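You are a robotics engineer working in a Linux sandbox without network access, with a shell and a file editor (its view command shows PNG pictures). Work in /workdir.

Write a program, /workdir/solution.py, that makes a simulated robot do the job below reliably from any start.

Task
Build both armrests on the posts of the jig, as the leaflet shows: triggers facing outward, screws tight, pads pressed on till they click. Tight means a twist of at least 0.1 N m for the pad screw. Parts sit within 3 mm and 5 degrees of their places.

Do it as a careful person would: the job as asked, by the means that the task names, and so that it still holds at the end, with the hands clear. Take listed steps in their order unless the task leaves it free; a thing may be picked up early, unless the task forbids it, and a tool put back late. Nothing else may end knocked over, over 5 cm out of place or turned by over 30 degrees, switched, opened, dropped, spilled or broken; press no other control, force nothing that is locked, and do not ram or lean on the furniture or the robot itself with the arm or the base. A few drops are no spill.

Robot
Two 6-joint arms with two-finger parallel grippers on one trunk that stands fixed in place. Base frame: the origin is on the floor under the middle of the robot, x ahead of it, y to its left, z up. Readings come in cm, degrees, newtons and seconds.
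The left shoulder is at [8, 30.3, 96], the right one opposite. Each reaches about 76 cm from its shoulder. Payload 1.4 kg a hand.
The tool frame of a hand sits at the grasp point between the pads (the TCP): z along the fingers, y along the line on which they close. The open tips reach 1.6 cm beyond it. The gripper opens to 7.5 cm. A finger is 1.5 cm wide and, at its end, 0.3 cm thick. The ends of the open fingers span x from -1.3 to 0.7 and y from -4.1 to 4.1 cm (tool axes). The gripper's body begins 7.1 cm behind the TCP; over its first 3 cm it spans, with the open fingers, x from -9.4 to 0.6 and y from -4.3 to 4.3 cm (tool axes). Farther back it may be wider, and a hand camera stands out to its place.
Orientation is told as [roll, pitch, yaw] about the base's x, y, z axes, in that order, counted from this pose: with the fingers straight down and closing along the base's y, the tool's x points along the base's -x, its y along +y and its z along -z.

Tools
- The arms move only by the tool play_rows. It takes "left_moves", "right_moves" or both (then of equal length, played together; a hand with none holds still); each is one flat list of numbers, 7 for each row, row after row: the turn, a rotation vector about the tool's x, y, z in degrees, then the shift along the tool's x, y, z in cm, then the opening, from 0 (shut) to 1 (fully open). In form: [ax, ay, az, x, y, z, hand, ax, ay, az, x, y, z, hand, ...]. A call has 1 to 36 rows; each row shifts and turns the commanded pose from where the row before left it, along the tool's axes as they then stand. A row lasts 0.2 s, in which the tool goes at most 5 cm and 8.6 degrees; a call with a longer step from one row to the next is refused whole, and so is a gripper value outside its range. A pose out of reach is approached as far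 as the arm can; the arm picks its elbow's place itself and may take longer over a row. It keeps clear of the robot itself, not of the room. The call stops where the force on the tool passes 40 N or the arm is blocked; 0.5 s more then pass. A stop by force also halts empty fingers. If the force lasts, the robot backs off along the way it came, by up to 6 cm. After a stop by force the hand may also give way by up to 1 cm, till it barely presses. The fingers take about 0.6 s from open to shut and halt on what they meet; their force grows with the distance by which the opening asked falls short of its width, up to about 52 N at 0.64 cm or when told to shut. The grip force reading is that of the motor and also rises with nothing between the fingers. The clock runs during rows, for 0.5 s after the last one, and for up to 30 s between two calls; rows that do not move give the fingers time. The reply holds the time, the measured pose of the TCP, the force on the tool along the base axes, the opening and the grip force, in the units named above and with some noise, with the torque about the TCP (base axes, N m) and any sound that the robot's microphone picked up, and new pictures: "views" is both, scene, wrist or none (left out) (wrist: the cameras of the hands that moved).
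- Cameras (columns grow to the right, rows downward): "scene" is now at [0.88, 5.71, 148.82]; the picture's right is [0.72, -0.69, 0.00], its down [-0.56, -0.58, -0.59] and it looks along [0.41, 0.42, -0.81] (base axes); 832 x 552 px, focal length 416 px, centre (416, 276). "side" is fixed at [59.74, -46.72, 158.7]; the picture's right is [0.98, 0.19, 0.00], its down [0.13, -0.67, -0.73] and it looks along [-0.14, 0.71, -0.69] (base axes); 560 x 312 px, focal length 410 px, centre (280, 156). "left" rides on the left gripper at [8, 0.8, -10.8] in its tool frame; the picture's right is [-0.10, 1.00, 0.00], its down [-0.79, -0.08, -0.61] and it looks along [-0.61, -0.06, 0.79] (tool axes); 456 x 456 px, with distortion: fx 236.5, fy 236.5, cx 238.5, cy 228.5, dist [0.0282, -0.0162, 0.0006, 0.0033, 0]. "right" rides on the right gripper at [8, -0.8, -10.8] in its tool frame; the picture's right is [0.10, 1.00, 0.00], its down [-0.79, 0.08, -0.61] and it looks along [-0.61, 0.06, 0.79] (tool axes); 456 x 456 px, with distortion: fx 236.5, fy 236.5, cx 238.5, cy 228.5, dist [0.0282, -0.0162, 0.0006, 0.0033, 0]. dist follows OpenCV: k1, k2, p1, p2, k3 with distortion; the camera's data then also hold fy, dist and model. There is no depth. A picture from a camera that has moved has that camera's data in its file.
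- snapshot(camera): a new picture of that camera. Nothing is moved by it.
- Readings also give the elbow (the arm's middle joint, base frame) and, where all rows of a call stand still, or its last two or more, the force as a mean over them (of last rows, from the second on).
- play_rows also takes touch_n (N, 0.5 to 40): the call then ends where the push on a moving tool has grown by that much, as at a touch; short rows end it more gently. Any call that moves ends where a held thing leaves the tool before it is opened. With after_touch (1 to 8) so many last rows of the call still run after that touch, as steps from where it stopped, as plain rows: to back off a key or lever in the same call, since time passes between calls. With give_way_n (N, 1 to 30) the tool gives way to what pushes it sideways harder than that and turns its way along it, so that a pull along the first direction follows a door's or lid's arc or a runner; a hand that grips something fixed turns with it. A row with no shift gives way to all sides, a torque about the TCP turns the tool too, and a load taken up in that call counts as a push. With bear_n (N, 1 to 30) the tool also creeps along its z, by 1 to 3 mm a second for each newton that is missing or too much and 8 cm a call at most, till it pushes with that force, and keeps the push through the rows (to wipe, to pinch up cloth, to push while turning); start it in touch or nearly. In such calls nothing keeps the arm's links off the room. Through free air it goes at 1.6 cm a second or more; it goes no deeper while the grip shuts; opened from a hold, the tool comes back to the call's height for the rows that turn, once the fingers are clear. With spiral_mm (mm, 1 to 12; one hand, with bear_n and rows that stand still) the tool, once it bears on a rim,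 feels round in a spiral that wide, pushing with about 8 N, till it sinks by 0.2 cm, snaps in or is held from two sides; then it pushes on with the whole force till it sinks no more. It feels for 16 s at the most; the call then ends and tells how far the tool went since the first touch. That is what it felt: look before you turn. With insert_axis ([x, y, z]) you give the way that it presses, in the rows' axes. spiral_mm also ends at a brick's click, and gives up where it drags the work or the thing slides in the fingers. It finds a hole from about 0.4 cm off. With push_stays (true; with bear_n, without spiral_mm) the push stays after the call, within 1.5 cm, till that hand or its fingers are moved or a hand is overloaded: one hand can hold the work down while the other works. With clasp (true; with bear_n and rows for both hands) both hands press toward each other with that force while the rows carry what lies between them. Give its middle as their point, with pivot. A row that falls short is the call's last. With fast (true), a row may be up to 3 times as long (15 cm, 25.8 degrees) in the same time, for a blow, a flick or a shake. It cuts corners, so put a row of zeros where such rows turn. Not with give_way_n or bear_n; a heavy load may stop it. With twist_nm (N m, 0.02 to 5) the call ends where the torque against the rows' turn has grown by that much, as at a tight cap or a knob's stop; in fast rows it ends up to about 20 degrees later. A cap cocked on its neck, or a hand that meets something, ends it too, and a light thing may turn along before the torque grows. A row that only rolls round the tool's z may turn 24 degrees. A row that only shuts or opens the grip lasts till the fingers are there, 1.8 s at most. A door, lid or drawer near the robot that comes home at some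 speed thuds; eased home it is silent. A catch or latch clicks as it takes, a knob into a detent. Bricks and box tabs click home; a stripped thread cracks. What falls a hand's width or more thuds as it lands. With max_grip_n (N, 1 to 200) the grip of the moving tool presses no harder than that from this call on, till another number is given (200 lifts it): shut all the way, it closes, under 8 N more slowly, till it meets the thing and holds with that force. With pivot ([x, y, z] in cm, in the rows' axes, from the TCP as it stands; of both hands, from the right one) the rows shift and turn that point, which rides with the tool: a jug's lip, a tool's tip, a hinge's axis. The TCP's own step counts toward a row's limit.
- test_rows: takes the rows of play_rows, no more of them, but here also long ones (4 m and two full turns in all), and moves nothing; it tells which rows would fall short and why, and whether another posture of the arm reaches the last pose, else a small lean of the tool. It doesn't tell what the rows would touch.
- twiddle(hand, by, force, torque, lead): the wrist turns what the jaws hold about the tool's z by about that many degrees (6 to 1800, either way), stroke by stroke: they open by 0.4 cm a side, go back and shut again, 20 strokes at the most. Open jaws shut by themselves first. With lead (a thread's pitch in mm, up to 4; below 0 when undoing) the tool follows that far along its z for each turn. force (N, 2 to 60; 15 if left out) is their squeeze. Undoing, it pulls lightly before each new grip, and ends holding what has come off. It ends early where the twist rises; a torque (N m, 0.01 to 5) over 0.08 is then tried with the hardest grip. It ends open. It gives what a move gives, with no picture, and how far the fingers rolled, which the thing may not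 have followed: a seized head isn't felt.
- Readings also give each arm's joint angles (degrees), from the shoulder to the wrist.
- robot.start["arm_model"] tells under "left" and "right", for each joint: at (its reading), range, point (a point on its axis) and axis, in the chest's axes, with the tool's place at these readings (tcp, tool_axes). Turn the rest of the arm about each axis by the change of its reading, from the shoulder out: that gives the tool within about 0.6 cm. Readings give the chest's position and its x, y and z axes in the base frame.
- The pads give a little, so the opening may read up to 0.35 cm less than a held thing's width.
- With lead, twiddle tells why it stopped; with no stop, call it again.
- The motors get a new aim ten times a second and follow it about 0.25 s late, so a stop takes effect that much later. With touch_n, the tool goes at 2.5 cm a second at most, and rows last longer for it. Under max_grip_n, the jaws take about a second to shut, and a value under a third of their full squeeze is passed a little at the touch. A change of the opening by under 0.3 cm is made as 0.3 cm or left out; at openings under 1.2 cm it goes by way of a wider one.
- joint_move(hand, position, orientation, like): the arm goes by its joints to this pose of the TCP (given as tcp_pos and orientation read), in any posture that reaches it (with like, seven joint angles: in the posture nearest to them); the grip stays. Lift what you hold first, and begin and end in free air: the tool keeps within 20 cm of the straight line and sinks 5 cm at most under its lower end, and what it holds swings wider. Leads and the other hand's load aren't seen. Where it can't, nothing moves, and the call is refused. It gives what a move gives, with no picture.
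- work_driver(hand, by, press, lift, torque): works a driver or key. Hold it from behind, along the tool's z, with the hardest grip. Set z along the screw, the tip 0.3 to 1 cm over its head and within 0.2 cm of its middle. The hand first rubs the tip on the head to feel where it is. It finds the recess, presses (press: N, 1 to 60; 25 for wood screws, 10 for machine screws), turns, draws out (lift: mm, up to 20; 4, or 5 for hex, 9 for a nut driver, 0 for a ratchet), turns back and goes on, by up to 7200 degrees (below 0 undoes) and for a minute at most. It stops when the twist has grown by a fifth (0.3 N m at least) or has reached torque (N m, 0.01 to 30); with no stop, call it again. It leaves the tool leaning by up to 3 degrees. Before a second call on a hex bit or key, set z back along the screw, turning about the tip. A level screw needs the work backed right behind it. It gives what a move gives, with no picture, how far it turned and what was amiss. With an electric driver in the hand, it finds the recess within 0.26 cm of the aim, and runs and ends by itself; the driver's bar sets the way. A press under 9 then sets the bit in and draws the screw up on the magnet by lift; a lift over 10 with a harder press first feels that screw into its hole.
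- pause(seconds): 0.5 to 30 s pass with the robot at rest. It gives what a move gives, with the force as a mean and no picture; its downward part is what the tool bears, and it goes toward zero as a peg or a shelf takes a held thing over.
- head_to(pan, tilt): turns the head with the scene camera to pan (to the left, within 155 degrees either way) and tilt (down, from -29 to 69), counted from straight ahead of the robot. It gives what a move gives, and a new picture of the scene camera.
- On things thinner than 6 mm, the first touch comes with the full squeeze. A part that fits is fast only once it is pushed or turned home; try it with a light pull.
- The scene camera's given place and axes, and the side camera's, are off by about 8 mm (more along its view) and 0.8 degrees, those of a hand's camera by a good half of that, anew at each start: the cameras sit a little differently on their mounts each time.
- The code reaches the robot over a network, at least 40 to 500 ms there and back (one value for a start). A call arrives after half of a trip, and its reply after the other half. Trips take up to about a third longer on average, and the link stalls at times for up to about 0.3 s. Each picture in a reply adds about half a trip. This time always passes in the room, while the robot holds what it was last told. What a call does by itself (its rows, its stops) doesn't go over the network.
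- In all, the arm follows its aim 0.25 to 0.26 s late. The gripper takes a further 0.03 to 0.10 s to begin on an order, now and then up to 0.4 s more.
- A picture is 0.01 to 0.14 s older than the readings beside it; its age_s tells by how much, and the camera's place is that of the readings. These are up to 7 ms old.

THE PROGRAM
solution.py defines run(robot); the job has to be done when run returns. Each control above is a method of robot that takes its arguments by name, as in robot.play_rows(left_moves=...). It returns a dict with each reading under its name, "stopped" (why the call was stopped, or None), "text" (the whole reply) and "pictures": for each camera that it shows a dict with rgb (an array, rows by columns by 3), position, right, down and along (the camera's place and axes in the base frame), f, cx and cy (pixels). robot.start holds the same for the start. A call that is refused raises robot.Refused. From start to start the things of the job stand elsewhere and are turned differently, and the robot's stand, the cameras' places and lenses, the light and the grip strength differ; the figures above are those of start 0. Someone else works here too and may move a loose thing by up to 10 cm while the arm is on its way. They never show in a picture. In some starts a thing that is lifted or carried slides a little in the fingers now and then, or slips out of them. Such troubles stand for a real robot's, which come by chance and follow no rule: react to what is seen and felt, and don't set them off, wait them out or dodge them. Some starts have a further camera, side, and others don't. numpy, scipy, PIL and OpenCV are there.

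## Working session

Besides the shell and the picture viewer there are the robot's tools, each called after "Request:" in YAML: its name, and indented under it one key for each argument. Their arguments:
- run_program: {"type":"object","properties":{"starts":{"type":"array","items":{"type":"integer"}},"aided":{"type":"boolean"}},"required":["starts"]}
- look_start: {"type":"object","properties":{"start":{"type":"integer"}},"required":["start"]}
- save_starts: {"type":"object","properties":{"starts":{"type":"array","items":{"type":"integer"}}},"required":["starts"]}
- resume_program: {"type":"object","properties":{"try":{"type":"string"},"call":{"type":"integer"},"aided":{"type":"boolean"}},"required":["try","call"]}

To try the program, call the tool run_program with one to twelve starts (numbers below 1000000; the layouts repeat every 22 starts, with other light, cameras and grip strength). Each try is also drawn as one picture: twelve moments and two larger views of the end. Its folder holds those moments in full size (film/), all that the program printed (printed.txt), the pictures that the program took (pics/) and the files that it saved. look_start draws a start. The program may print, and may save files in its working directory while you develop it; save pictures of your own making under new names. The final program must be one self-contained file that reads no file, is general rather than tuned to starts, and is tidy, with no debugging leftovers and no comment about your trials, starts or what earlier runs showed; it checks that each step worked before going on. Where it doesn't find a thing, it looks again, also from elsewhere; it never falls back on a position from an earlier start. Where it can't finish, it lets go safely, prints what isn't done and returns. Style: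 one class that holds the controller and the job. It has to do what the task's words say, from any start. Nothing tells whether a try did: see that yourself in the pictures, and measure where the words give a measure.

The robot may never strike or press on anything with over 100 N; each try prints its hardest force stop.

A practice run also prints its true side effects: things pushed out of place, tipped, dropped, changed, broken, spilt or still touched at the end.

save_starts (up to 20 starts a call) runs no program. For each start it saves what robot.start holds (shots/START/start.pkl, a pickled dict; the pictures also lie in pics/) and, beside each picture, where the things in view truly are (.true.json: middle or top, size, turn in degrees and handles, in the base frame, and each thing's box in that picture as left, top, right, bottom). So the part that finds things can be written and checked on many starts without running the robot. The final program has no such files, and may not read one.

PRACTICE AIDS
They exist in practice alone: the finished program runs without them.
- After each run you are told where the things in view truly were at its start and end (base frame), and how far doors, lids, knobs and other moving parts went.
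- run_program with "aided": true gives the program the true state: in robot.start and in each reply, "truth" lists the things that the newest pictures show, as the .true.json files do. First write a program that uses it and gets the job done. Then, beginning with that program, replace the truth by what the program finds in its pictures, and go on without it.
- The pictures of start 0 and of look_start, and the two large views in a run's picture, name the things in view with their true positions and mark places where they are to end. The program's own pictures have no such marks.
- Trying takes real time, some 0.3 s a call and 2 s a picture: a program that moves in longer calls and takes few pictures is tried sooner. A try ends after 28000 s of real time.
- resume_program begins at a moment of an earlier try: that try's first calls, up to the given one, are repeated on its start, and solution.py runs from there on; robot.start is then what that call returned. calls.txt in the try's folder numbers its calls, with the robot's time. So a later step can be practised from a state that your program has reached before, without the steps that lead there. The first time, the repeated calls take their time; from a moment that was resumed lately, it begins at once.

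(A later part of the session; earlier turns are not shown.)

```bash
cd /workdir; python3 - <<'E'
import pickle,numpy as np
for r,name in ((12,'trigger spring'),(19,'trigger spring'),(14,'pad screw'),(21,'arm column'),(12,'arm column'),(7,'height trigger')):
    L=pickle.load(open(f'runs/056_start{r}/log.pkl','rb'))
    seen={}
    for i,(c,k,d,st) in enumerate(L):
        for t in d.get('truth',[]) or []:
            if t['name']==name and t['centre'][2]<(79 if 'col' in name else 76):
                key=(round(t['centre'][0]),round(t['centre'][1]),t.get('tilt',0))
                seen.setdefault(key,[]).append(i)
    print('==',r,name,' '.join('%s:%d-%d'%(k,v[0],v[-1]) for k,v in seen.items()))
E
echo; grep -E "'spr'|spring" runs/056_start19/notes.txt | awk '$1<320' | grep -v truth | sed -E "s/\('(pad|pla|tri|col|scr)'[^)]*\),? ?//g" | cut -c1-200 | tail -22; echo;  grep -E "'spr'|spring" runs/056_start12/notes.txt | awk '$1<380' | grep -v truth | sed -E "s/\('(pad|pla|tri|col|scr)'[^)]*\),? ?//g" | cut -c1-200 | tail -12
```

```text
== 12 trigger spring (51, -19, 0):0-326 (71, -20, 0):3-50 (28, 10, 0):54-357 (29, 11, 1):55-55 (29, 10, 0):56-56 (21, 5, 0):358-509
== 19 trigger spring (48, -7, 0):0-210 (54, -45, 0):0-603
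== 14 pad screw (66, 13, 78):0-48 (44, 14, 78):0-372 (39, -12, 78):0-403 (53, -27, 43):6-304 (64, 12, 78):49-528 (53, -27, 44):305-305 (24, -16, 78):308-460 (24, -16, 77):461-461
== 21 arm column (32, 24, 0):0-70 (59, -3, 0):0-160 (36, -3, 1):163-169 (36, -3, 0):164-182
== 12 arm column (51, 33, 0):0-70 (42, -29, 0):0-95 (29, -1, 7):73-74 (29, -1, 6):75-82 (29, -1, 5):83-84 (29, -1, 4):85-85 (30, -1, 0):86-86 (31, -2, 0):87-87 (42, 1, 0):88-108 (42, -29, 1):96-96 (41, -27, 0):97-141 (44, -41, 3):144-145 (45, -41, 3):146-149 (44, -41, 0):150-157
== 7 height trigger (33, 2, 0):0-131 (30, -32, 0):0-143 (34, -4, 0):132-160 (28, 4, 1):146-150 (28, 4, 0):148-209

29 stock [50 -3.12] [('spr', 74, 23, 0.35), ('spr', 42, -54, 0.31), ('spr', 76, -13, 0.31), ('spr', 67, -54, 0.3)]
44 stock [39 -5.08] [('spr', 48, -7, 0.67)]
57 stock [51 -45] [('spr', 53, -46, 0.33)]
106 stock [50 -3.12] [('spr', 48, -7, 0.67), ('spr', 74, 23, 0.35), ('spr', 42, -54, 0.34), ('spr', 67, -54, 0.32)]
205 stock [48 -6.90] [('spr', 48, -7, 0.72)]
205 MOVE spring [48 -7.00] right 2.83 (1, 'spring') False [35 35 124 -22 113 22] [35 40 85 7.71 95 5.12]
235 INSERTED spring 0.93 [0.07 0.09]
240 stock [50 -3.12] [('spr', 74, 23, 0.35), ('spr', 42, -54, 0.34), ('spr', 67, -54, 0.32)]
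303 TROUBLE no spring was found
305 stock [50 -3.12] [('spr', 74, 23, 0.35), ('spr', 77, -13, 0.35), ('spr', 42, -54, 0.33), ('spr', 67, -54, 0.31)]
306 stock [50 -3.12] [('spr', 76, -13, 0.37), ('spr', 74, 23, 0.35), ('spr', 42, -54, 0.33), ('spr', 67, -54, 0.31)]
319 stock [55 -33] [('spr', 53, -46, 0.39)]

43 MOVE spring [71 -20] right 7.75 None True [5.18 75 43 18 79 -11] [61 36 122 -24 91 1.42]
99 stock [55 -13] [('spr', 27, 10, 0.61), ('spr', 54, -29, 0.49), ('spr', 50, -19, 0.63), ('spr', 71, -12, 0.3), ('spr', 47, -64, 0.29), ('spr', 72, -64, 0.28)]
196 stock [48 -27] [('spr', 50, -19, 0.74)]
269 stock [35 6.99] [('spr', 27, 10, 0.7)]
321 stock [50 -19] [('spr', 50, -19, 0.76)]
321 MOVE spring [50 -19] right 3.04 (1, 'spring') False [18 37 114 -7.31 109 24] [22 49 64 27 85 -5.40]
354 INSERTED spring 0.93 [0.07 0.11]
356 stock [27 10] [('spr', 27, 11, 0.54)]
356 MOVE spring [27 11] right 2.08 (-1, 'spring') False [60 38 108 1.46 90 1.00] [11 46 66 36 96 9.85]
359 TROUBLE the spring is no longer where it was
362 stock [55 -13] [('spr', 73, -3, 0.36), ('spr', 72, -10, 0.32), ('spr', 71, -12, 0.3), ('spr', 47, -64, 0.29), ('spr', 72, -64, 0.28)]
366 stock [55 -13] [('spr', 72, -10, 0.32), ('spr', 71, -12, 0.3), ('spr', 47, -64, 0.3), ('spr', 72, -64, 0.26)]
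```

```bash
cd /workdir; cat src/b3_vision.py | sed -n 1,110p; python3 - <<'E'
from off2 import *
D,L=loadrun('056_start19','inventory')
tiles=[]
for i in (57,319):
    v=view_at(D,L,i);p=np.array([53.4,-45.8,74.9])
    tiles.append(cv2.resize(overlay(v,[],sc=1),(456,456)));tiles.append(overlay(v,[],box=around(v,p,40),sc=5.7))
    known=[t for t in D.things if t.kind!='spring']
    for sc,pose in detect(v,'spring',known,p,5,3,9): print(i,sc,pose[:3,3],recognise(v,'spring',pose,known)[1],norm(world(v.camera)[:3,3]-p))
cv2.imwrite('v/b.png',np.hstack([t[:456,:456] for t in tiles]))
E
```

```text
# ---------------------------------------------------------------- fitting models to pictures

def body(kind, pose, parent=None, sigma=None):
    """Something with a pose, given in its parent's frame; sigma says how far a fit may shift and turn it."""
    return Record(kind=kind, pose=pose, usual=pose, parent=parent, sigma=sigma, step=np.zeros(6), loose=False, sure=False, tries=0)


def world(item):
    pose = item.pose @ from_step(item.step) if item.step.any() else item.pose
    return pose if item.parent is None else world(item.parent) @ pose


def lineage(item):
    return [] if item is None else [item] + lineage(item.parent)


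def finger_bodies(hand, opening):
    return [body(kind, np.diag([1, side, 1, 1]) @ shift(y=opening / 2), hand) for kind in ('finger', 'finger base') for side in (1, -1)]


def picture_pose(picture):
    u, _, vt = np.linalg.svd(np.array([picture['right'], picture['down'], picture['along']], float).T)
    pose = shift(*picture['position'])
    pose[:3, :3] = u @ vt
    return pose


def against_mat(rgb):
    """Logarithms of red by green, blue by green and green, counted from the colour of the mat."""
    red, green, blue = np.moveaxis(np.log(rgb + 8), 2, 0)
    colour = np.dstack([red - green, blue - green, green])
    some = colour[::4, ::4].reshape(-1, 3)
    some = some[(abs(some - [-0.21, -0.12, 5]) < [0.14, 0.17, 0.9]).all(1)]
    if len(some) < 50:
        return colour - np.float32([-0.17, -0.15, 5])
    return colour - np.median(some[abs(some[:, 0] - np.percentile(some[:, 0], 35)) < 0.03], axis=0)


def make_view(picture, camera, robot_parts):
    rgb = cv2.GaussianBlur(picture['rgb'].astype(np.float32), (0, 0), 0.6)
    grey = rgb.mean(2, keepdims=True)
    tint = (rgb[..., 0] - rgb[..., 1]) / (rgb[..., 0] + rgb[..., 1] + 25)
    return Record(rgb=rgb, image=2.5 * (rgb - grey) + 0.58 * grey, tint=tint, colour=against_mat(rgb),
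                  camera=camera, robot_parts=robot_parts,
                  focal=np.array([picture['f'], picture.get('fy', picture['f'])]),
                  centre=np.array([picture['cx'], picture['cy']]), dist=np.array(picture.get('dist', np.zeros(5))))


def distort(view, xy):
    k, x, y = view.dist, xy[..., 0], xy[..., 1]
    r = np.minimum(x * x + y * y, 2.5)
    gain = 1 + r * (k[0] + r * (k[1] + r * k[4]))
    return np.stack([x * gain + 2 * k[2] * x * y + k[3] * (r + 2 * x * x), y * gain + k[2] * (r + 2 * y * y) + 2 * k[3] * x * y], -1)


def pixels(view, points):
    """Pixels of points that are given in the camera's frame."""
    return distort(view, points[..., :2] / np.maximum(points[..., 2:], 1e-3)) * view.focal + view.centre


def project(view, points):
    return pixels(view, apply(inv(world(view.camera)), points))


def on_plane(view, uv, height):
    """Where the rays through pixels meet a level plane."""
    xy = seen = (np.asarray(uv, float) - view.centre) / view.focal
    for _ in range(4):
        xy = xy + seen - distort(view, xy)
    eye = world(view.camera)
    rays = xy @ eye[:3, :2].T + eye[:3, 2]
    return eye[:3, 3] + rays * (height - eye[2, 3]) / np.minimum(rays[..., 2:], -1e-3)


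def hidden(points, eye, blockers):
    """Which points a solid piece hides from the eye; blockers are pairs of a body and a margin."""
    blocked = np.zeros(len(points), bool)
    for item, margin in blockers:
        frame = inv(world(item))
        start = apply(frame, points)
        ray = apply(frame, eye) - start
        length = norm(ray)
        ray /= length[:, None]
        for part in MODELS[item.kind]:
            if part.planes is not None:
                along = np.clip(((part.centre - start) * ray).sum(1), 0, length)
                near = np.nonzero(~blocked & (norm(start + ray * along[:, None] - part.centre) < part.radius + 0.3))[0]
                if len(near):
                    rate = ray[near] @ part.planes[:, :3].T + 1e-9
                    meet = (margin - part.planes[:, 3] - start[near] @ part.planes[:, :3].T) / rate
                    enter = np.where(rate < 0, meet, 0).max(1)
                    leave = np.where(rate > 0, meet, np.inf).min(1)
                    blocked[near] = (leave > np.maximum(enter, 0.1)) & (enter < length[near])
    return blocked


def outline_points(view, item, others):
    """Points along the visible outlines of a body's pieces, with the outward normals in the picture."""
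    eye, pose = world(view.camera), world(item)
    local = inv(eye) @ pose
    points, normals, sources, shadows = [np.zeros((0, 3))], [np.zeros((0, 2))], [np.zeros((0, 4))], []
    for index, part in enumerate(MODELS[item.kind]):
        corners = apply(local, part.points)
        if not part.outline or corners[:, 2].min() < 1.5:
            continue
        flat_corners = corners[:, :2] / corners[:, 2:] * view.focal
        ring = cv2.convexHull(flat_corners.astype(np.float32), returnPoints=False)[:, 0]
        ring = np.r_[ring, ring[0]]
        sides = np.diff(flat_corners[ring], axis=0)
57 0.3235618770122528 [ 53.5 -46.4  74. ] 0.85 21.873283492434595
319 0.3863372504711151 [ 53.1 -46.4  74. ] 1.0 26.039579471394006
```

View /workdir/v/b.png

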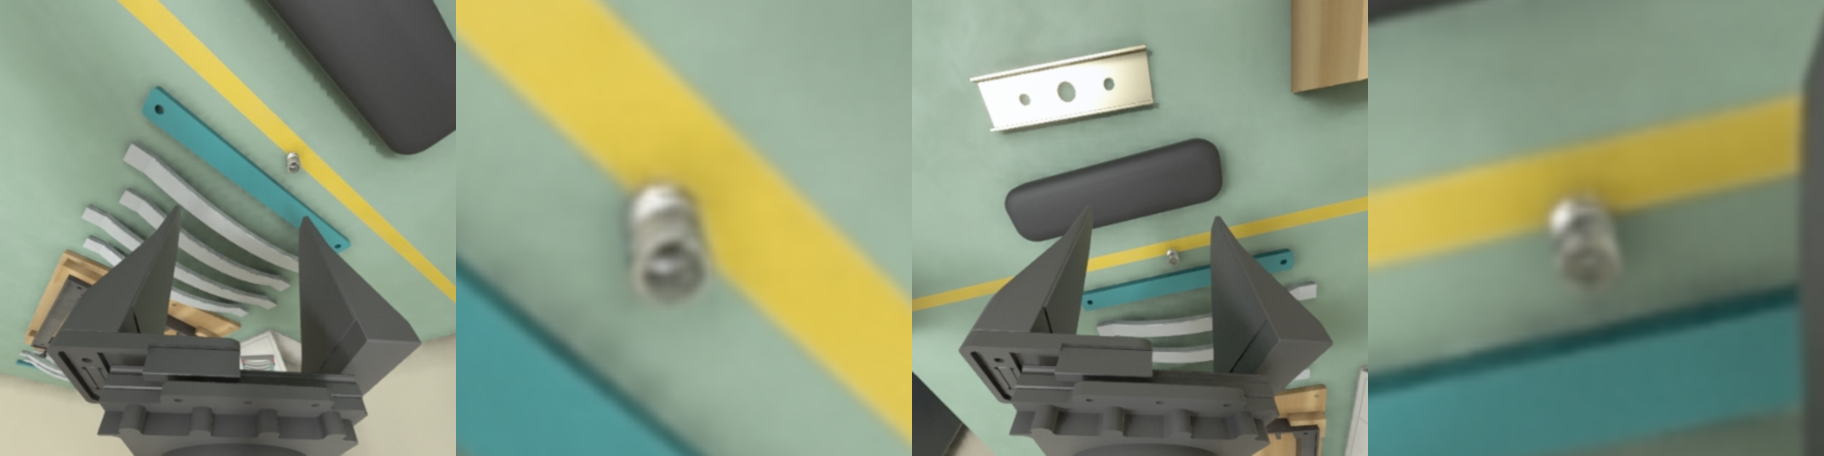

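```bash
cd /workdir; cat ed.py; python3 - <<'E'
from off2 import *
D,L=loadrun('056_start19','inventory')
print(L[0][2]['arm_model']['left']['range'],L[0][2]['arm_model']['right']['range'])
for i in (57,319):
    v=view_at(D,L,i)
    m=v.colour[...,1]<-0.5
    print(np.percentile(v.colour[m],[10,50,90],axis=0))
E
awk '$1>=55 && $1<=62' runs/056_start19/notes.txt | cut -c1-150;awk '$1>=316 && $1<=326' runs/056_start19/notes.txt | cut -c1-150; cat sim.py
```

```text
def sub(p,a,b):
    p='/workdir/src/'+p;s=open(p).read();assert a in s,(p,a);open(p,'w').write(s.replace(a,b))
def between(p,a,b,new):
    p='/workdir/src/'+p;s=open(p).read();i=s.index(a);j=s.index(b,i) if b else len(s);open(p,'w').write(s[:i]+new+s[j:])
[[-148.0, 173.0], [-88.0, 118.0], [0.0, 0.0], [2.0, 175.0], [-88.0, 88.0], [2.0, 178.0], [-118.0, 118.0]] [[-148.0, 173.0], [-88.0, 118.0], [0.0, 0.0], [2.0, 175.0], [-88.0, 88.0], [2.0, 178.0], [-118.0, 118.0]]
[[ 0.3  -0.95  0.1 ]
 [ 0.32 -0.82  0.21]
 [ 0.33 -0.69  0.24]]
[[ 0.28 -0.98 -0.16]
 [ 0.31 -0.84  0.  ]
 [ 0.33 -0.62  0.18]]
57 stock [51 -45] [('spr', 53, -46, 0.33)]
59 stock [43 7.78] [('scr', 42, 8, 0.59), ('scr', 38, 18, 0.54)]
59   truth 
59 CHECKPOINT inventory t=311 real=253
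59   truth 
59 CHECKPOINT 0059 t=311 real=253
60 stock [66 2.49] [('col', 66, 2, 0.64)]
60 MOVE column [66 2.49] left 6.04 None True [16 64 66 -6.76 50 -22] [76 65 63 -4.91 128 23]
61 pre-grasp [0.93] [-0.02 0.13 0.01] [0.11 -0.00 0.06 0.10 -0.00 -0.20]
317 stock [63 8.84] []
319 stock [55 -33] [('pad', 49, -37, 0.75), ('spr', 53, -46, 0.39)]
320 stock [53 -46] []
321 stock [53 -46] []
323 stock [50 -3.12] [('pad', 49, -37, 0.75), ('pad', 65, 40, 0.72), ('pla', 61, 22, 0.6), ('pla', 48, -28, 0.31), ('scr', 36, -14, 0.6), ('scr', 42, 
324 stock [74 23] []
326 stock [42 -54] []
# offline run of the planner alone, with ideal handling
from lay import *
import time
def parts(D):
    out=[]
    for t in D.truth:
        k=KIND.get(t['name'])
        if k in RESTS:
            if k=='screw' and t['centre'][2]>74.5 and t['tilt']>40: continue
            b=body(k,flat(*t['centre'][:2],t['yaw'] or 0)@RESTS[k][int(k=='screw' and t['tilt']>120)][0]);b.loose=b.sure=True;b.score=1;out.append(b)
    return out
class Sim(Dev):
    def note(s,*a,**k):
        if a[0]=='MOVE': s.story.append('%s%s%s%.1f'%(a[1][:2],a[3][0].upper(),'=' if a[5] else '~' if a[6] else '>',a[4]))
        if a[0]=='GATHER': s.story.append('G')
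    def look_at(s,t): return None,t
    def rider(s,*a): return 0
    def survey(s): pass
    def locate(s,*a,**k): return True
    def pick(s,arm,t,g): s.now=t;s.picked.append((t.kind,arm.name,t.pose.copy(),g))
    def put_down(s,arm,pose): s.now.pose=pose
    def insert(s,arm,seat,rel):
        t=s.now;t.pose=t.usual=seat.host.pose@shift(z=seat.part.stand)@seat.offset;t.loose=False;seat.post.parts[seat.name]=t
def setup(s,jitter=0,seed=0):
    D=scene(s);D.__class__=Sim;D.things+=parts(D);D.story=[];D.picked=[]
    D.posts=[Record(side=side,parts={},plan={},tight=set()) for side in (1,-1)]
    for post,kind in itertools.product(D.posts,('column','plate')):
        seat=D.seats(kind,post)[0];post.plan[kind]=body(kind,seat.host.pose@seat.offset)
    return D
def play(D):
    for kind in STEPS:
        n=0
        while D.open_seats(kind):
            if not D.loose(kind):
                seat=D.open_seats(kind)[0];t=body(kind,seat.host.pose@seat.offset);seat.post.parts[seat.name]=t;D.things.append(t);D.story.append('('+kind[:2]+')');continue
            try: D.mount(kind)
            except Trouble as e:
                t=max(D.loose(kind),key=lambda t:t.tries);D.story.append('!!%s %s'%(e,fmt(t.pose[:2,3])));n+=1
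                if t.tries>2 or n>3: D.forget(t)
if __name__=='__main__':
    for s in map(int,sys.argv[1:]):
        t0=time.time();D=setup(s);play(D);print(s,*D.story,'[%.0fs]'%(time.time()-t0),flush=True)
```

```bash
cd /workdir; python3 - <<'E'
from ed import *
sub('b4_detect.py',"""np.clip(view.colour[..., 0] / 0.15, 0, 1))
""","""np.clip(view.colour[..., 0] / 0.15, 0, 1))
    busy *= np.clip((view.colour[..., 1] - YELLOW) / 0.2, 0, 1) if kind in SHINY else 1
""")
sub('b4_detect.py',"""

def likeness(""","""YELLOW = -0.5


def likeness(""")
E
python3 - <<'E'
from off2 import *
D,L=loadrun('056_start19','inventory')
tiles=[]
for i in (57,319,320,321):
    v=view_at(D,L,i);p=np.array([53.4,-45.8,74.9])
    tiles.append(overlay(v,[],box=around(v,p,40),sc=5))
    known=[t for t in D.things if t.kind!='spring']
    for sc,pose in detect(v,'spring',known,p,5,3,9): print(i,sc,pose[:3,3],recognise(v,'spring',pose,known)[1],norm(world(v.camera)[:3,3]-p),apply(inv(D.jig.pose),pose[:3,3]))
    l=likeness(v.colour,'spring');tiles.append(overlay(Record(rgb=np.dstack([l*255]*3)),[],box=around(v,p,40),sc=5,gam=1))
cv2.imwrite('v/b.png',np.vstack([np.hstack([t[:396,:396] for t in tiles[k::2]]) for k in (0,1)]))
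E
```

```text
57 0.6722196340560913 [ 53.4 -46.2  74. ] 0.9 21.8729316720615 [ -1.78 -43.07   0.  ]
319 0.6505073308944702 [ 53.1 -46.2  74. ] 1.0 26.03965035861328 [ -2.08 -43.07   0.  ]
320 0.4872852861881256 [ 53.  -45.9  74. ] 0.8421052631578947 19.677532740996515 [ -2.18 -42.77   0.  ]
321 0.3765733242034912 [ 53.2 -46.1  74. ] 0.9444444444444444 20.243245615935834 [ -1.98 -42.97   0.  ]
```

View /workdir/v/b.png

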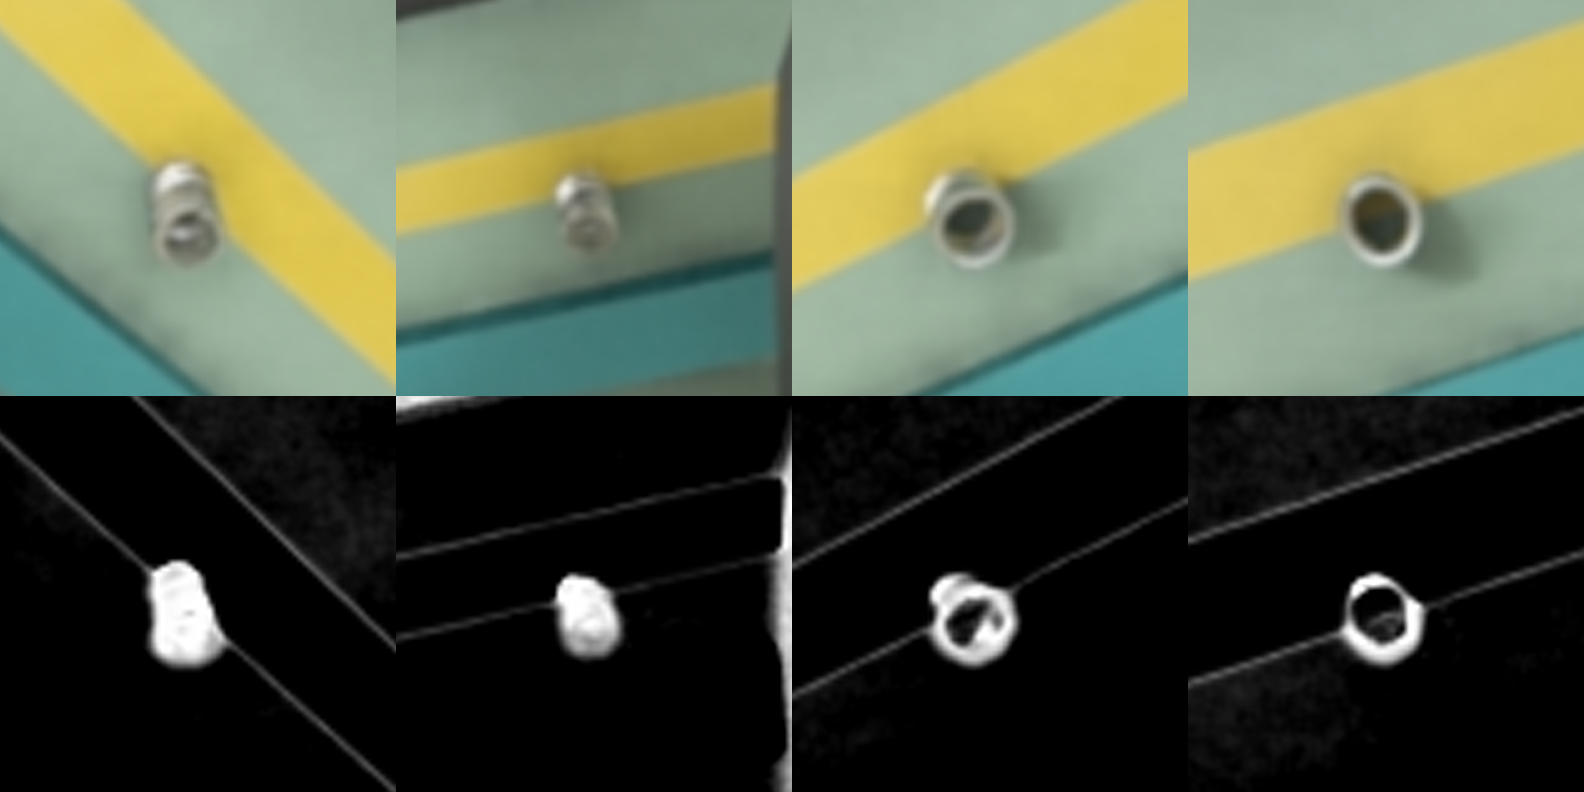

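```bash
cd /workdir; python3 - <<'E'
from ed import *
# B: joint limits
sub('c_motion.py',"""        for aim in aims:
            for count in""","""        for aim in np.clip(aims, *(LIMITS + [-2.6, 2.6]).T):
            for count in""")
# A: headroom
sub('c_motion.py',"""    # ------------------------------------------------------------ moving
""","""    def headroom(self):
        \"\"\"How high over the table the hands travel: above any loose part, wherever it may have been put.\"\"\"
        return 4.0 if self.posts and not self.open_seats('column') else 9.7

    # ------------------------------------------------------------ moving
""")
sub('a_geo.py',"""def box_gap(""","""def altitude(tool):
    \"\"\"How high the lowest part of a hand is over the table.\"\"\"
    return (apply(tool, BULK[:, :3])[..., 2] - BULK[:, 3]).min(-1) - TABLE


def box_gap(""")
between('c_motion.py',"""        ends = self.clearance(arm, np.array([start, goal]), opening)
""","""        def shortened""","""        ends, headroom = self.clearance(arm, np.array([start, goal]), opening), self.headroom()

        def free(a, b):
            q = np.linspace(a, b, int(2 + abs(b - a) @ [0.8, 0.8, 0.6, 0.3, 0.25, 0.15] / 1.5))
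            tools = forward(arm, np.vstack([q, start, goal]))
            heights, ways = altitude(tools), tools[:-2, None, :3, 3] - tools[-2:, :3, 3]
            floor = (heights[-2:] - 2.5 / margin + 0.3 * margin * norm(ways[..., :2])).min(1)
            need = (ends - 0.25 / margin + 0.1 * margin * norm(ways)).min(1)
            return (heights[:-2] >= np.minimum(floor, headroom)).all() and (self.clearance(arm, q, opening) >= np.minimum(need, margin)).all()

        def ladder(q):
            ways, tool = [[q]], forward(arm, q)
            rungs = [inverse(arm, shift(z=headroom + 1 - altitude(tool)) @ tool)] * int(altitude(tool) < headroom)
            for shoulder, elbow in ((q[1] - 6, q[2] - 2), (q[1] - 12, q[2] + 2), (q[1] - 22, q[2] + 10), PARKED[1:3]):
                rungs.append(np.clip([q[0], shoulder, elbow, q[1:4].sum() - shoulder - elbow - 3, *q[4:]], *LIMITS.T))
            for rung in rungs:
                if joint_room(rung) >= 0 and free(ways[-1][-1], rung):
                    ways.append(ways[-1] + [rung])
            return ways

""")
sub('c_motion.py',"""            raise Trouble('a pose is out of reach')
        way = self.route(arm, goal)
""","""            raise Trouble('a pose is out of reach')
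        if not self.other(arm).held and self.apart(arm, goal, self.joints(self.other(arm))) < 3.5 - 2 * (not arm.held):
            self.park(self.other(arm))
        way = self.route(arm, goal)
""")
sub('d_look.py',"""        q = q[joint_room(q) > 2]
        eyes""","""        q = q[(joint_room(q) > 2) & (altitude(tools) > self.headroom())]
        eyes""")
# keep what is known unless its place is seen to be bare
sub('d_look.py',"""            if in_view(view, middle, known)[0] and norm(middle[0] - eye) < (max(thing.distance + 10, 32) if thing.kind in SHINY else 150):
                self.things.remove(thing)
""","""            if in_view(view, middle, known)[0] and norm(middle[0] - eye) < (max(thing.distance + 10, 32) if thing.kind in SHINY else 150):
                if not thing.sure or likeness(view.colour[silhouettes(view, [thing], 0) > 0], thing.kind).mean() < 0.2:
                    self.forget(thing)
""")
sub('d_look.py',"""        self.things = [other for other in self.things if other is not thing]
""","""        self.things = [other for other in self.things if other is not thing]
        if thing.sure:
            self.last_seen, self.counted = thing.pose[:3, 3], False
""")
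sub('d_look.py',"""        self.unseen = np.where(in_view(view, self.cells, self.things), 0.1, 1.0)
""","""        self.unseen = np.where(in_view(view, self.cells, self.things), 0.1, 1.0) + (norm((self.cells - self.last_seen)[:, :2]) < 13)
""")
sub('d_look.py',"(cells[:, 0] > 20)]","(cells[:, 0] > 17)]")
sub('b1_shapes.py',"WORKING_AREA = np.array([[-40, -52], [22, 56]])","WORKING_AREA = np.array([[-48, -52], [22, 56]])")
sub('c_motion.py',"self.driver, self.counted, self.setbacks = None, False, 0","self.driver, self.counted, self.setbacks, self.last_seen = None, False, 0, np.zeros(3)")
sub('b1_shapes.py','''

class Missing(Trouble):
    """A part is nowhere to be seen."""
''','')
sub('f_job.py' if 'raise Missing' in open('src/f_job.py').read() else 'e_plan.py',"raise Missing(","raise Trouble(")
between('g_main.py',"    def take_inventory","        strength, place","""    def lacking(self, kind):
        \"\"\"How many parts of a kind are still to be mounted.\"\"\"
        return PARTS[kind].count - sum(part.kind == kind for post in self.posts for part in post.parts.values())

    def take_inventory(self):
        \"\"\"Find all loose parts; a screw may also lie in a plate.\"\"\"
        self.survey()
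        for kind in ('column', 'pad', 'plate', 'trigger', 'spring'):
            self.locate(kind, self.lacking(kind))
        if not self.locate('screw', self.lacking('screw'), sweep=False):
            riders = 0
            for plate in self.loose('plate'):
                view, plate = self.look_at(plate)
                riders += bool(plate and self.rider(view, plate))
            if not self.locate('screw', self.lacking('screw') - riders):
                self.doubtful = self.loose('plate')
        self.things = [thing for thing in self.things if thing.sure or not thing.loose]
        self.counted = True

    def rider(self, view, plate):
        \"\"\"The end of a plate near which a screw lies in it, or 0.\"\"\"
        if sum(thing.sure for thing in self.loose('screw')) >= self.lacking('screw') or plate.tries > 4:
            return 0
""")
sub('g_main.py',"""        if end:
            self.survey()
            self.locate('screw', 4, sweep=False)
""","""        if end:
            self.survey()
            self.locate('screw', self.lacking('screw'), sweep=False)
""")
sub('g_main.py',"""                    self.free_hands()
                    self.survey()
""","""                    self.free_hands()
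""")
sub('g_main.py',"self.setbacks, upset = self.setbacks + 1, True","self.setbacks, self.counted, upset = self.setbacks + 1, False, True")
sub('g_main.py',"idle < 14 and","idle < 24 and")
sub('e_plan.py',"""            raise Trouble('the %s is no longer where it was' % kind)""","""            self.forget(thing)
            raise Trouble('the %s is no longer where it was' % kind)""") if 'def pick(' in open('src/e_plan.py').read() else sub('f_job.py',"""            raise Trouble('the %s is no longer where it was' % kind)""","""            self.forget(thing)
            raise Trouble('the %s is no longer where it was' % kind)""")
E
grep -n "def find\b\|def find(\|def pick(" src/*
```

```text
src/f_job.py:4:    def find(self, kind):
src/f_job.py:18:    def pick(self, arm, thing, grasp):
```

```bash
cd /workdir; python3 - <<'E'
from ed import *
between('f_job.py',"    def run_screw(","        self.bear(arm, q, self.tip(arm), 3)","""    def run_screw(self, arm, seat):
        \"\"\"Press the driver on till its clutch clicks; returns whether the screw is tight.\"\"\"
        start, height = self.tool(arm), self.miss(arm, seat)[2]
        force, most, heights, twists, self.sounds = 11.0, 15.0, [], [], []
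        self.bear(arm, inverse(arm, start), self.tip(arm), 6)
        for _ in range(30):
            q = inverse(arm, shift(z=max(self.miss(arm, seat)[2] - height, -1.4)) @ start)
            while self.bear(arm, q, self.tip(arm), force)['stopped'] and force > 8:
                force = most = force - 0.75
            reply = self.call('pause', seconds=2)
            heights.append(self.miss(arm, seat)[2])
            twists.append(reply[arm.name + '_moment'][2])
            self.note('  run', force, self.miss(arm, seat), twists[-1], reply[arm.name + '_wrist_force'])
            if self.heard('click') or len(heights) > 8 and heights[-9] - heights[-1] < 0.04:
                break
            if len(heights) > 1 and heights[-2] - heights[-1] < 0.08:
                force = min(force + 0.75, most)
        twisted = self.heard('click') or np.mean(twists[-3:]) - np.percentile(twists, 10) > 0.22
""")
sub('f_job.py',"""        self.note('run', twisted, miss, self.reply[arm.name + '_moment'])
""","""        self.note('run', twisted, miss, self.reply[arm.name + '_moment'])
        seated = norm(miss[:2]) < 0.25
        if seated:
            seat.post.driven[seat.name] = np.clip(seat.part.stand - miss[2] + seat.post.driven.get(seat.name, 0), 0, 0.75)
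""")
sub('f_job.py',"return twisted and miss[2] < 0.2 and norm(miss[:2]) < 0.25","return twisted and seated and seat.post.driven[seat.name] > 0.42")
sub('f_job.py',"""            host = {**post.plan, **post.parts}['plate' if kind == 'pad' else 'column']
""","""            host = {**post.plan, **post.parts}['plate' if kind == 'pad' else 'column']
            height -= post.driven.get(hole, 0)
""")
sub('d_look.py',"Record(side=side, parts={}, plan={}, tight=set())","Record(side=side, parts={}, plan={}, driven={}, tight=set())")
E
sed -i "s/parts={},plan={},tight=set()/parts={},plan={},driven={},tight=set()/" sim.py; cat lay.py | head -30; python3 - <<'E'
import re
s=open('/workdir/devb.py').read()
s=s.replace("[vars(a).setdefault('friction',np.ones(6)) for a in s.arms.values()]","[vars(a).setdefault('friction',np.ones(6)) for a in s.arms.values()];[vars(p).setdefault('driven',{}) for p in s.posts];vars(s).setdefault('last_seen',np.zeros(3))")
open('/workdir/devb.py','w').write(s)
E
python3 sim.py 0
```

```text
from dv import *
import json
JIGS={s:(56,-3,0) for s in range(22)};JIGS.update({0:(48.6,37.3,45),18:(48.6,37.3,45),3:(56,27,0),4:(61,2,0),6:(56,7,0),7:(56,-8,0),9:(61,-8,0),12:(61,-13,0),13:(56,7,0),14:(55.6,2,0),16:(56,7,0),20:(56,-8,0),21:(56,17,0)})
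def truth(s):
    T={}
    for f in glob.glob(f'/workdir/shots/{s}/pics/*.true.json'):
        d=json.load(open(f));L=d if isinstance(d,list) else [v for v in d.values() if isinstance(v,list)][0]
        for t in L: T[t['name'],tuple(t['centre'])]=t
    return list(T.values())
def scene(s):
    class R: start=pickle.load(open(f'/workdir/shots/{s}/start.pkl','rb'))
    D=Dev(R);T=truth(s)
    D.jig=body('jig',flat(*JIGS[s]));h=D.jig.pose@shift(14.25,-15.8)
    D.holder=body('holder',h);D.driver=body('driver',h@DRIVER_STOWED)
    D.things=[D.jig,zone(D.jig.pose,*SURROUNDINGS),D.holder,D.driver]
    for a in D.arms.values(): a.read=PARKED.copy()
    D.truth=T
    return D
def assembled(D,kinds=('column','trigger','spring','plate')):
    D.posts=[Record(side=s,parts={}) for s in (1,-1)]
    for k in kinds:
        for p in D.posts:
            s=D.seats(k,p)[0];t=body(k,s.host.pose@s.offset);p.parts[k]=t;D.things.append(t)
0 G scL>5.8 coL~5.4 coL=0.3 coL=0.2 trL=2.3 trL=2.6 spL=2.1 spL=1.4 plL=1.8 plL~6.3 plL=1.8 scL=3.1 scL>6.2 scL>6.5 scL=3.1 scL=3.3 scR>6.4 scL=3.2 paL=0.5 !!no grasp brings the pad to its place [79 15] !!no grasp brings the pad to its place [79 15] !!no grasp brings the pad to its place [79 15] (pa) [54s]
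```

View /workdir/start0/pics/000_scene.png

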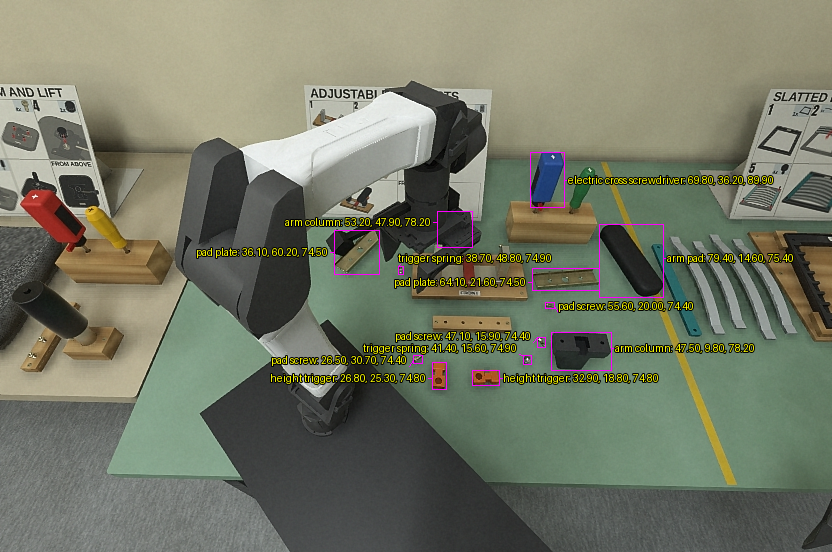

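```bash
cd /workdir; python3 - <<'E'
from ed import *
between('f_job.py',"    def press_home(","        for newtons in","""    def touches(self, pad, along):
        \"\"\"The ways to press on a spot along a pad's top with shut fingertips: cost, arm, tool pose and the line of force.\"\"\"
        top, options = apply(pad.pose, [0, along, PAD_HEIGHT]), []
        tools = np.array([pinch(*top, heading, tilt) for heading in range(-80, 81, 10) for tilt in range(0, 65, 4)])
        for arm in self.arms.values():
            for tool, cost in zip(tools, self.grasp_costs(arm, pad, tools, 0, 2.5)):
                if np.isfinite(cost):
                    q = inverse(arm, tool)
                    way = apply(tool, FINGER_ENDS) - link_poses(arm, q)[2][:3, 3]
                    force = np.r_[way[:2] / max(-way[2], norm(way[:2]) / 0.4), -1]
                    options.append((cost + 30 * abs(self.lead(arm, q, (FINGER_ENDS, force))).max(), arm, tool, force))
        return options

    def touch(self, options):
        \"\"\"Set the shut fingertips down in the cheapest of these ways, and return it.\"\"\"
        cost, arm, tool, extra = min(options, key=first, default=[np.inf] * 4)
        if not np.isfinite(cost):
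            raise Trouble('no hand reaches the top of the pad')
        self.note('press', cost, arm.name, inverse(arm, tool), extra)
        self.park(self.other(arm))
        self.travel(arm, shift(z=2.5) @ tool)
        self.jaws(arm, 0, 20)
        self.line(arm, shift(z=-0.2) @ tool, learn=0)
        return arm, tool, extra

    def drag(self, pad):
        \"\"\"Draw a pad that no grasp reaches nearer by its end, with the fingertips on its top.\"\"\"
        options = []
        for along in (-7.5, 7.5):
            way = shift(*along * pad.pose[:3, 1])
            room = box_gap(place_beads(way @ pad.pose, box_beads(BOXES['pad'])), *self.obstacles([pad]))
            if room > 0.5 and way[:2, 3] @ pad.pose[:2, 3] < 0:
                options += [(cost + self.grasp_costs(arm, pad, way @ tool[None], 0, 2.5)[0], arm, tool, way)
                            for cost, arm, tool, _ in self.touches(pad, along)]
        arm, tool, way = self.touch(options)
        self.bear(arm, inverse(arm, tool), FINGER_ENDS, 4)
        self.line(arm, way @ tool, step=0.5, learn=0, push=(FINGER_ENDS, 2.5 * unit(way[:3, 3]) - [0, 0, 4]))
        self.line(arm, shift(z=2.5) @ way @ tool, learn=0)
        pad.pose, pad.distance = way @ pad.pose, np.inf

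    def press_home(self, pad):
        \"\"\"Press on the middle of a pad with shut fingers, harder each time, till it clicks.\"\"\"
        arm, tool, force = self.touch(self.touches(pad, 0))
        point = FINGER_ENDS
""")
sub('f_job.py',"apply(self.tool(arm), point) - top, ","apply(self.tool(arm), point) - apply(tool, point), ")
sub('f_job.py',"""        point = FINGER_ENDS
        for newtons in (18, 22, 26, 30, 34, 38):
            self.bear(arm, inverse(arm, tool), point, 5)
            self.lean(arm, tool, point, newtons * force, 4, 2)
            self.note('  pressed', newtons, apply(self.tool(arm), point) - apply(tool, point), self.reply[arm.name + '_wrist_force'])
            self.lean(arm, tool, point, [0, 0, -3], 3, 0)
""","""        for newtons in (18, 22, 26, 30, 34, 38):
            self.bear(arm, inverse(arm, tool), FINGER_ENDS, 5)
            self.lean(arm, tool, FINGER_ENDS, newtons * force, 4, 2)
            self.note('  pressed', newtons, apply(self.tool(arm), FINGER_ENDS) - apply(tool, FINGER_ENDS), self.reply[arm.name + '_wrist_force'])
            self.lean(arm, tool, FINGER_ENDS, [0, 0, -3], 3, 0)
""")
sub('b1_shapes.py',"FINGERTIPS = [0.1, 0, 1.1]\n","FINGERTIPS, FINGER_ENDS = [0.1, 0, 1.1], [0.1, 0, 1.5]\nPAD_HEIGHT = 2.72\n")
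sub('b2_models.py',"-1, 2.72, 1.79","-1, PAD_HEIGHT, 1.79")
sub('g_main.py',"""        end = self.rider(view, thing) if""","""        if thing.kind == 'pad' and self.pick_costs(thing, list(twisted_grasps(thing))).min() > 3:
            self.drag(thing)
            return
        end = self.rider(view, thing) if""")
E
cat > x14.py <<'E'
from devb import *
def run(robot):
    D=Dev(robot,'/workdir/runs/056_start22/state_inventory.pkl')
    try:
        pad=max(D.loose('pad'),key=lambda t:t.pose[0,3]);D.note('pad',pad.pose[:3,3],yaw_of(pad.pose))
        for _ in range(2):
            v,pad=D.look_at(pad);D.note('pad',pad.pose[:3,3],yaw_of(pad.pose));D.carry(v,pad,False)
        v,pad=D.look_at(pad);D.note('pad',pad.pose[:3,3],yaw_of(pad.pose))
    except Exception: D.note('FAILED',traceback.format_exc()[-700:])
    finally: D.save();print(open('notes.txt').read()[-3000:])
E
cat solution.py; sed -i 's/from full import run/from x14 import run/' solution.py; echo '{"real":4200,"troubles":4}' > dev.json
```

```text
import sys;sys.path.insert(0,'/workdir')
from full import run
```

Request:
resume_program:
  try: "056_start22"
  call: 70
  aided: true

```text
start 22: the program ran to its end; ended at 386 s after 1 calls; force stops 0; side effects: none; picture: runs/057_start22/film.png
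truly, at the start (base frame, cm): arm column middle [53.2, 47.9, 78.2], turned 48.0 degrees; height trigger middle [26.8, 25.3, 74.8], turned 42.0 degrees; trigger spring middle [38.7, 48.8, 74.9], turned 171.0 degrees; pad plate middle [36.1, 60.2, 74.5], turned -79.0 degrees; arm column middle [47.5, 9.8, 78.2], turned -137.0 degrees; height trigger middle [32.9, 18.8, 74.8], turned -41.0 degrees; trigger spring middle [41.4, 15.6, 74.9], turned 41.0 degrees; pad plate middle [64.1, 21.6, 74.5], turned 52.0 degrees; pad screw middle [26.5, 30.7, 74.4], turned -60.0 degrees; pad screw middle [55.6, 20.0, 74.4], turned -3.0 degrees; arm pad middle [14.4, 65.3, 75.4], turned 147.0 degrees; pad screw middle [47.1, 15.9, 74.4], turned -155.0 degrees; pad screw middle [60.9, 37.3, 74.4], turned -163.0 degrees; arm pad middle [79.4, 14.6, 75.4], turned 148.0 degrees
truly, at the end (base frame, cm): arm column middle [53.2, 47.9, 78.2], turned 48.0 degrees; height trigger middle [26.8, 25.3, 74.8], turned 42.0 degrees; trigger spring middle [38.7, 48.8, 74.9], turned 171.0 degrees; pad plate middle [36.1, 60.2, 74.5], turned -79.0 degrees; arm column middle [47.5, 9.8, 78.2], turned -137.0 degrees; height trigger middle [32.9, 18.8, 74.8], turned -41.0 degrees; trigger spring middle [41.4, 15.6, 74.9], turned 41.0 degrees; pad plate middle [64.1, 21.6, 74.5], turned 52.0 degrees; pad screw middle [26.5, 30.7, 74.4], turned -60.0 degrees; pad screw middle [55.6, 20.0, 74.4], turned -3.0 degrees; arm pad middle [14.4, 65.3, 75.4], turned 147.0 degrees; pad screw middle [47.1, 15.9, 74.4], turned -155.0 degrees; arm pad middle [79.4, 14.6, 75.4], turned 148.0 degrees; cross screwdriver middle [75.8, 30.2, 84.1], turned -45.0 degrees; edge strip middle [80.0, 3.6, 74.4], turned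 -45.0 degrees; electric cross screwdriver middle [69.8, 36.2, 89.9], turned -45.0 degrees
truly, parts that move: way bar (green end pushed in: it drives in; red: o slides from -5 (shut) to 5 (open) mm: 5 at the start, 5 to 5 on the way, 5 at the end; electric cross screwdriver shaft turns from 0 (shut) to 360 (open) degrees: -0 at the start, -0 to -0 on the way, -0 at the end
70 pad [80 14 74] 148.38
71 stock [80 14] [('pad', 80, 14, 0.74)]
71 pad [80 14 74] 148.45
71 FAILED Traceback (most recent call last):
  File "/workdir/x14.py", line 7, in run
    v,pad=D.look_at(pad);D.note('pad',pad.pose[:3,3],yaw_of(pad.pose));D.carry(v,pad,False)
                                                                       ~~~~~~~^^^^^^^^^^^^^
  File "/tmp/SRC.py", line 2147, in carry
    self.drag(thing)
    ~~~~~~~~~^^^^^^^
  File "/tmp/SRC.py", line 1908, in drag
    arm, tool, way = self.touch(options)
                     ~~~~~~~~~~^^^^^^^^^
  File "/tmp/SRC.py", line 1891, in touch
    raise Trouble('no hand reaches the top of the pad')
devb.Trouble: no hand reaches the top of the pad

71 END t=385 real=3 cpu=1
```

```bash
cd /workdir; python3 - <<'E'
from off2 import *
D,L=loadrun('056_start22','inventory')
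pad=max(D.loose('pad'),key=lambda t:t.pose[0,3]);print(pad.pose[:3,3],D.jig.pose[:3,3],[a.base[:3,3] for a in D.arms.values()])
for along in (-8.5,-7.5,7.5,8.5):
    way=shift(*along*pad.pose[:3,1]);top=apply(pad.pose,[0,along,2.72])
    print(along,top,box_gap(place_beads(way @ pad.pose, box_beads(BOXES['pad'])), *D.obstacles([pad])),way[:2,3]@pad.pose[:2,3])
    tools=np.array([pinch(*top,h,t) for h in range(-80,81,10) for t in range(0,81,4)]);HT=[(h,t) for h in range(-80,81,10) for t in range(0,81,4)]
    for a in D.arms.values():
        r=joint_room(inverse(a,tools));c=D.grasp_costs(a,pad,tools,0,2.5);c2=D.grasp_costs(a,pad,way@tools,0,2.5)
        k=(c+c2).argmin() if np.isfinite(c+c2).any() else c.argmin() if np.isfinite(c).any() else r.argmax()
        print('  ',a.name,r.max(),HT[k],c[k],c2[k],inverse(a,tools[k]))
E
```

```text
[80.01 14.09 74.02] [48.58 37.12 74.  ] [array([ 5.11, 29.76, 95.85]), array([  6.18, -29.95,  95.97])]
-8.5 [84.46 21.33 76.74] 0.4224566735285151 458.5258764925931
   left -99.0 (-80, 0) inf inf [ 10.03    nan    nan    nan  89.99 -70.88]
   right -99.0 (-80, 0) inf inf [ 29.74    nan    nan    nan  89.29 110.66]
-7.5 [83.94 20.47 76.74] 1.3953354142468868 404.5816557287586
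   left -99.0 (-80, 0) inf inf [ 10.69    nan    nan    nan  89.99 -70.23]
   right -99.0 (-80, 0) inf inf [ 29.45    nan    nan    nan  89.29 110.36]
7.5 [76.07  7.7  76.73] 7.348916086812352 -404.5816557287586
   left 24.045745943489365 (-20, 80) inf inf [ 17.4   84.83  48.05 -32.64  86.53  -0.58]
   right -99.0 (-80, 0) inf inf [ 24.27    nan    nan    nan  89.32 105.19]
8.5 [75.55  6.85 76.73] 7.3404223912079205 -458.5258764925931
   left 25.86848276004575 (-20, 80) inf inf [ 18.36  84.    49.87 -33.64  87.48  -0.41]
   right -99.0 (-80, 0) inf inf [ 23.87    nan    nan    nan  89.32 104.78]
```

```bash
cd /workdir; python3 - <<'E'
from off2 import *
D,L=loadrun('056_start22','inventory')
pad=max(D.loose('pad'),key=lambda t:t.pose[0,3]);a=D.arms['left']
top=apply(pad.pose,[0,8,2.72])
for h in (-20,0,160,180):
  for t in range(30,81,6):
    T=pinch(*top,h,t*(1 if h<90 else -1));q=inverse(a,T)
    if joint_room(q)>-5:
        hand,links=D.body(a,q,0)
        print(h,t,fmt(q),'room %.0f'%joint_room(q),'palm low %.1f'%((hand[:,2]-hand[:,3])[2*len(FINGER):].min()-TABLE),'finger low %.1f'%((hand[:,2]-hand[:,3])[:2*len(FINGER)].min()-TABLE),'links low %.1f'%((links[:,2]-links[:,3]).min()-TABLE),'gap %.1f'%D.clearance(a,q,0,[pad],table=False,partner=False), 'tips %.2f'%(apply(T, FINGER[:, :3])[..., 2].min(-1) - TABLE))
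E
```

```text
-20 66 [18 88 28 -1.48 87 -1.16] room 4 palm low -1.8 finger low 2.7 links low 10.2 gap -1.8 tips 2.73
-20 72 [18 84 42 -17 87 -0.89] room 18 palm low -3.4 finger low 2.7 links low 8.7 gap -3.4 tips 2.73
-20 78 [18 84 48 -30 87 -0.59] room 24 palm low -5.0 finger low 2.7 links low 7.0 gap -5.0 tips 2.73
0 72 [23 89 31 -10 111 7.23] room 7 palm low -3.4 finger low 2.7 links low 8.7 gap -3.4 tips 2.73
0 78 [23 88 40 -24 112 4.98] room 16 palm low -5.0 finger low 2.7 links low 7.0 gap -5.0 tips 2.73
```

```bash
cd /workdir; python3 - <<'E'
from ed import *
sub('f_job.py',"""        tools = np.array([pinch(*top, heading, tilt) for heading in range(-80, 81, 10) for tilt in range(0, 65, 4)])
""","""        tools = np.array([pinch(*top, heading, tilt) @ shift(*FINGER_ENDS) @ rot(Z, roll) @ inv(shift(*FINGER_ENDS))
                          for heading in range(-80, 81, 10) for tilt in range(0, 77, 4) for roll in rolls])
""")
sub('f_job.py',"def touches(self, pad, along):","def touches(self, pad, along, rolls=(0,)):")
sub('f_job.py',"in self.touches(pad, along)]","in self.touches(pad, along, (0, -70, 70, -100, 100))]")
sub('f_job.py',"for along in (-7.5, 7.5):","for along in (-8, 8):")
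E
python3 - <<'E'
from off2 import *
D,L=loadrun('056_start22','inventory')
pad=max(D.loose('pad'),key=lambda t:t.pose[0,3])
way=shift(*8*pad.pose[:3,1])
o=sorted(D.touches(pad,8,(0,-70,70,-100,100)),key=first)
for c,a,T,f in o[:6]: print(c,a.name,inverse(a,T),D.grasp_costs(a,pad,way@T[None],0,2.5),D.clearance(a,inverse(a,T),0,[pad],table=False,partner=False))
for d in (6,8,10,12):
    p=body('pad',shift(*d*pad.pose[:3,1])@pad.pose);D.things=[t for t in D.things if t is not pad];print(d,D.pick_costs(p,list(twisted_grasps(p))).min(1))
E
```

```text
29.81003307002494 left [ 21.48  89.57  24.44  10.06 116.1   86.5 ] [1.92] 3.3857763319047933
29.835449833926873 left [ 16.97  86.55  31.1    4.83  69.4  -82.49] [1.45] 2.9389588276761485
29.95457173793472 left [ 18.94  85.59  33.36   2.54 105.52  79.28] [1.55] 3.385776331904765
30.029109368642136 left [ 19.54  85.63  33.47   1.6   80.14 -75.71] [1.5] 3.074369503213453
30.034340080457454 left [16.38 86.65 31.45  2.23 94.71 72.77] [1.44] 3.385776331904779
30.103479426173244 left [ 22.05  89.41  25.76   5.05  90.96 -69.39] [1.78] 3.15769138724501
6 [inf inf]
8 [inf inf]
10 [inf inf]
12 [inf inf]
```

```bash
cd /workdir; python3 - <<'E'
from ed import *
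between('f_job.py',"    def touches(","    def touch(","""    def touches(self, arm, pad, along, rolls=(0,)):
        \"\"\"The tool poses, with their costs, in which an arm can set its shut fingertips on a spot along a pad's top.\"\"\"
        top = apply(pad.pose, [0, along, PAD_HEIGHT])
        tools = np.array([pinch(*top, heading, tilt) @ shift(*FINGER_ENDS) @ rot(Z, roll) @ inv(shift(*FINGER_ENDS))
                          for heading in range(-80, 81, 10) for tilt in range(0, 77, 4) for roll in rolls])
        return [(cost, tool) for cost, tool in zip(self.grasp_costs(arm, pad, tools, 0, 2.5), tools) if np.isfinite(cost)]

""")
between('f_job.py',"    def touch(","        for newtons in","""    def touch(self, options):
        \"\"\"Set the shut fingertips down as the cheapest option says; each begins with cost, arm and tool pose.\"\"\"
        if not options:
            raise Trouble('no hand reaches the top of the pad')
        cost, arm, tool, *rest = min(options, key=first)
        self.note('press', cost, arm.name, inverse(arm, tool))
        self.park(self.other(arm))
        self.travel(arm, shift(z=2.5) @ tool)
        self.jaws(arm, 0, 20)
        self.line(arm, shift(z=-0.2) @ tool, learn=0)
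        return arm, tool, *rest

    def drag(self, pad):
        \"\"\"Draw a pad that no grasp reaches nearer, with the fingertips on one end of its top; the other end trails.\"\"\"
        options = []
        for arm, along in itertools.product(self.arms.values(), (-8, 8)):
            spot, trailing = apply(pad.pose, [[0, along, 0], [0, -along / 2, 0]])[:, :2]
            way = 12 * unit(arm.base[:2, 3] - spot)
            x, y = (spot + way - trailing) * along
            pose = flat(*spot + way, np.degrees(np.arctan2(-x, y))) @ shift(y=-along)
            room = box_gap(place_beads(pose, box_beads(BOXES['pad'])), *self.obstacles([pad]))
            options += [(cost - min(room, 1), arm, tool, way, pose) for cost, tool in self.touches(arm, pad, along, (0, -75, 75)) if room > -1]
        arm, tool, way, pad.pose = self.touch(options)
        self.bear(arm, inverse(arm, tool), FINGER_ENDS, 4)
        self.line(arm, shift(*way) @ tool, step=0.5, learn=0, push=(FINGER_ENDS, [*2 * unit(way), -4]))
        self.line(arm, shift(*way, 2.5) @ tool, learn=0)
        pad.distance = np.inf

    def press_home(self, pad):
        \"\"\"Press on the middle of a pad with shut fingers, harder each time, till it clicks.\"\"\"
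        options = []
        for arm in self.arms.values():
            for cost, tool in self.touches(arm, pad, 0):
                q = inverse(arm, tool)
                way = apply(tool, FINGER_ENDS) - link_poses(arm, q)[2][:3, 3]
                force = np.r_[way[:2] / max(-way[2], norm(way[:2]) / 0.4), -1]
                options.append((cost + 30 * abs(self.lead(arm, q, (FINGER_ENDS, force))).max(), arm, tool, force))
        arm, tool, force = self.touch(options)
""")
sub('f_job.py',"""        arm, tool, way, pad.pose = self.touch(options)
""","""        arm, tool, way, pose = self.touch(options)
""")
sub('f_job.py',"""        pad.distance = np.inf
""","""        pad.pose, pad.distance = pose, np.inf
""")
E
```

```text
(no output)
```

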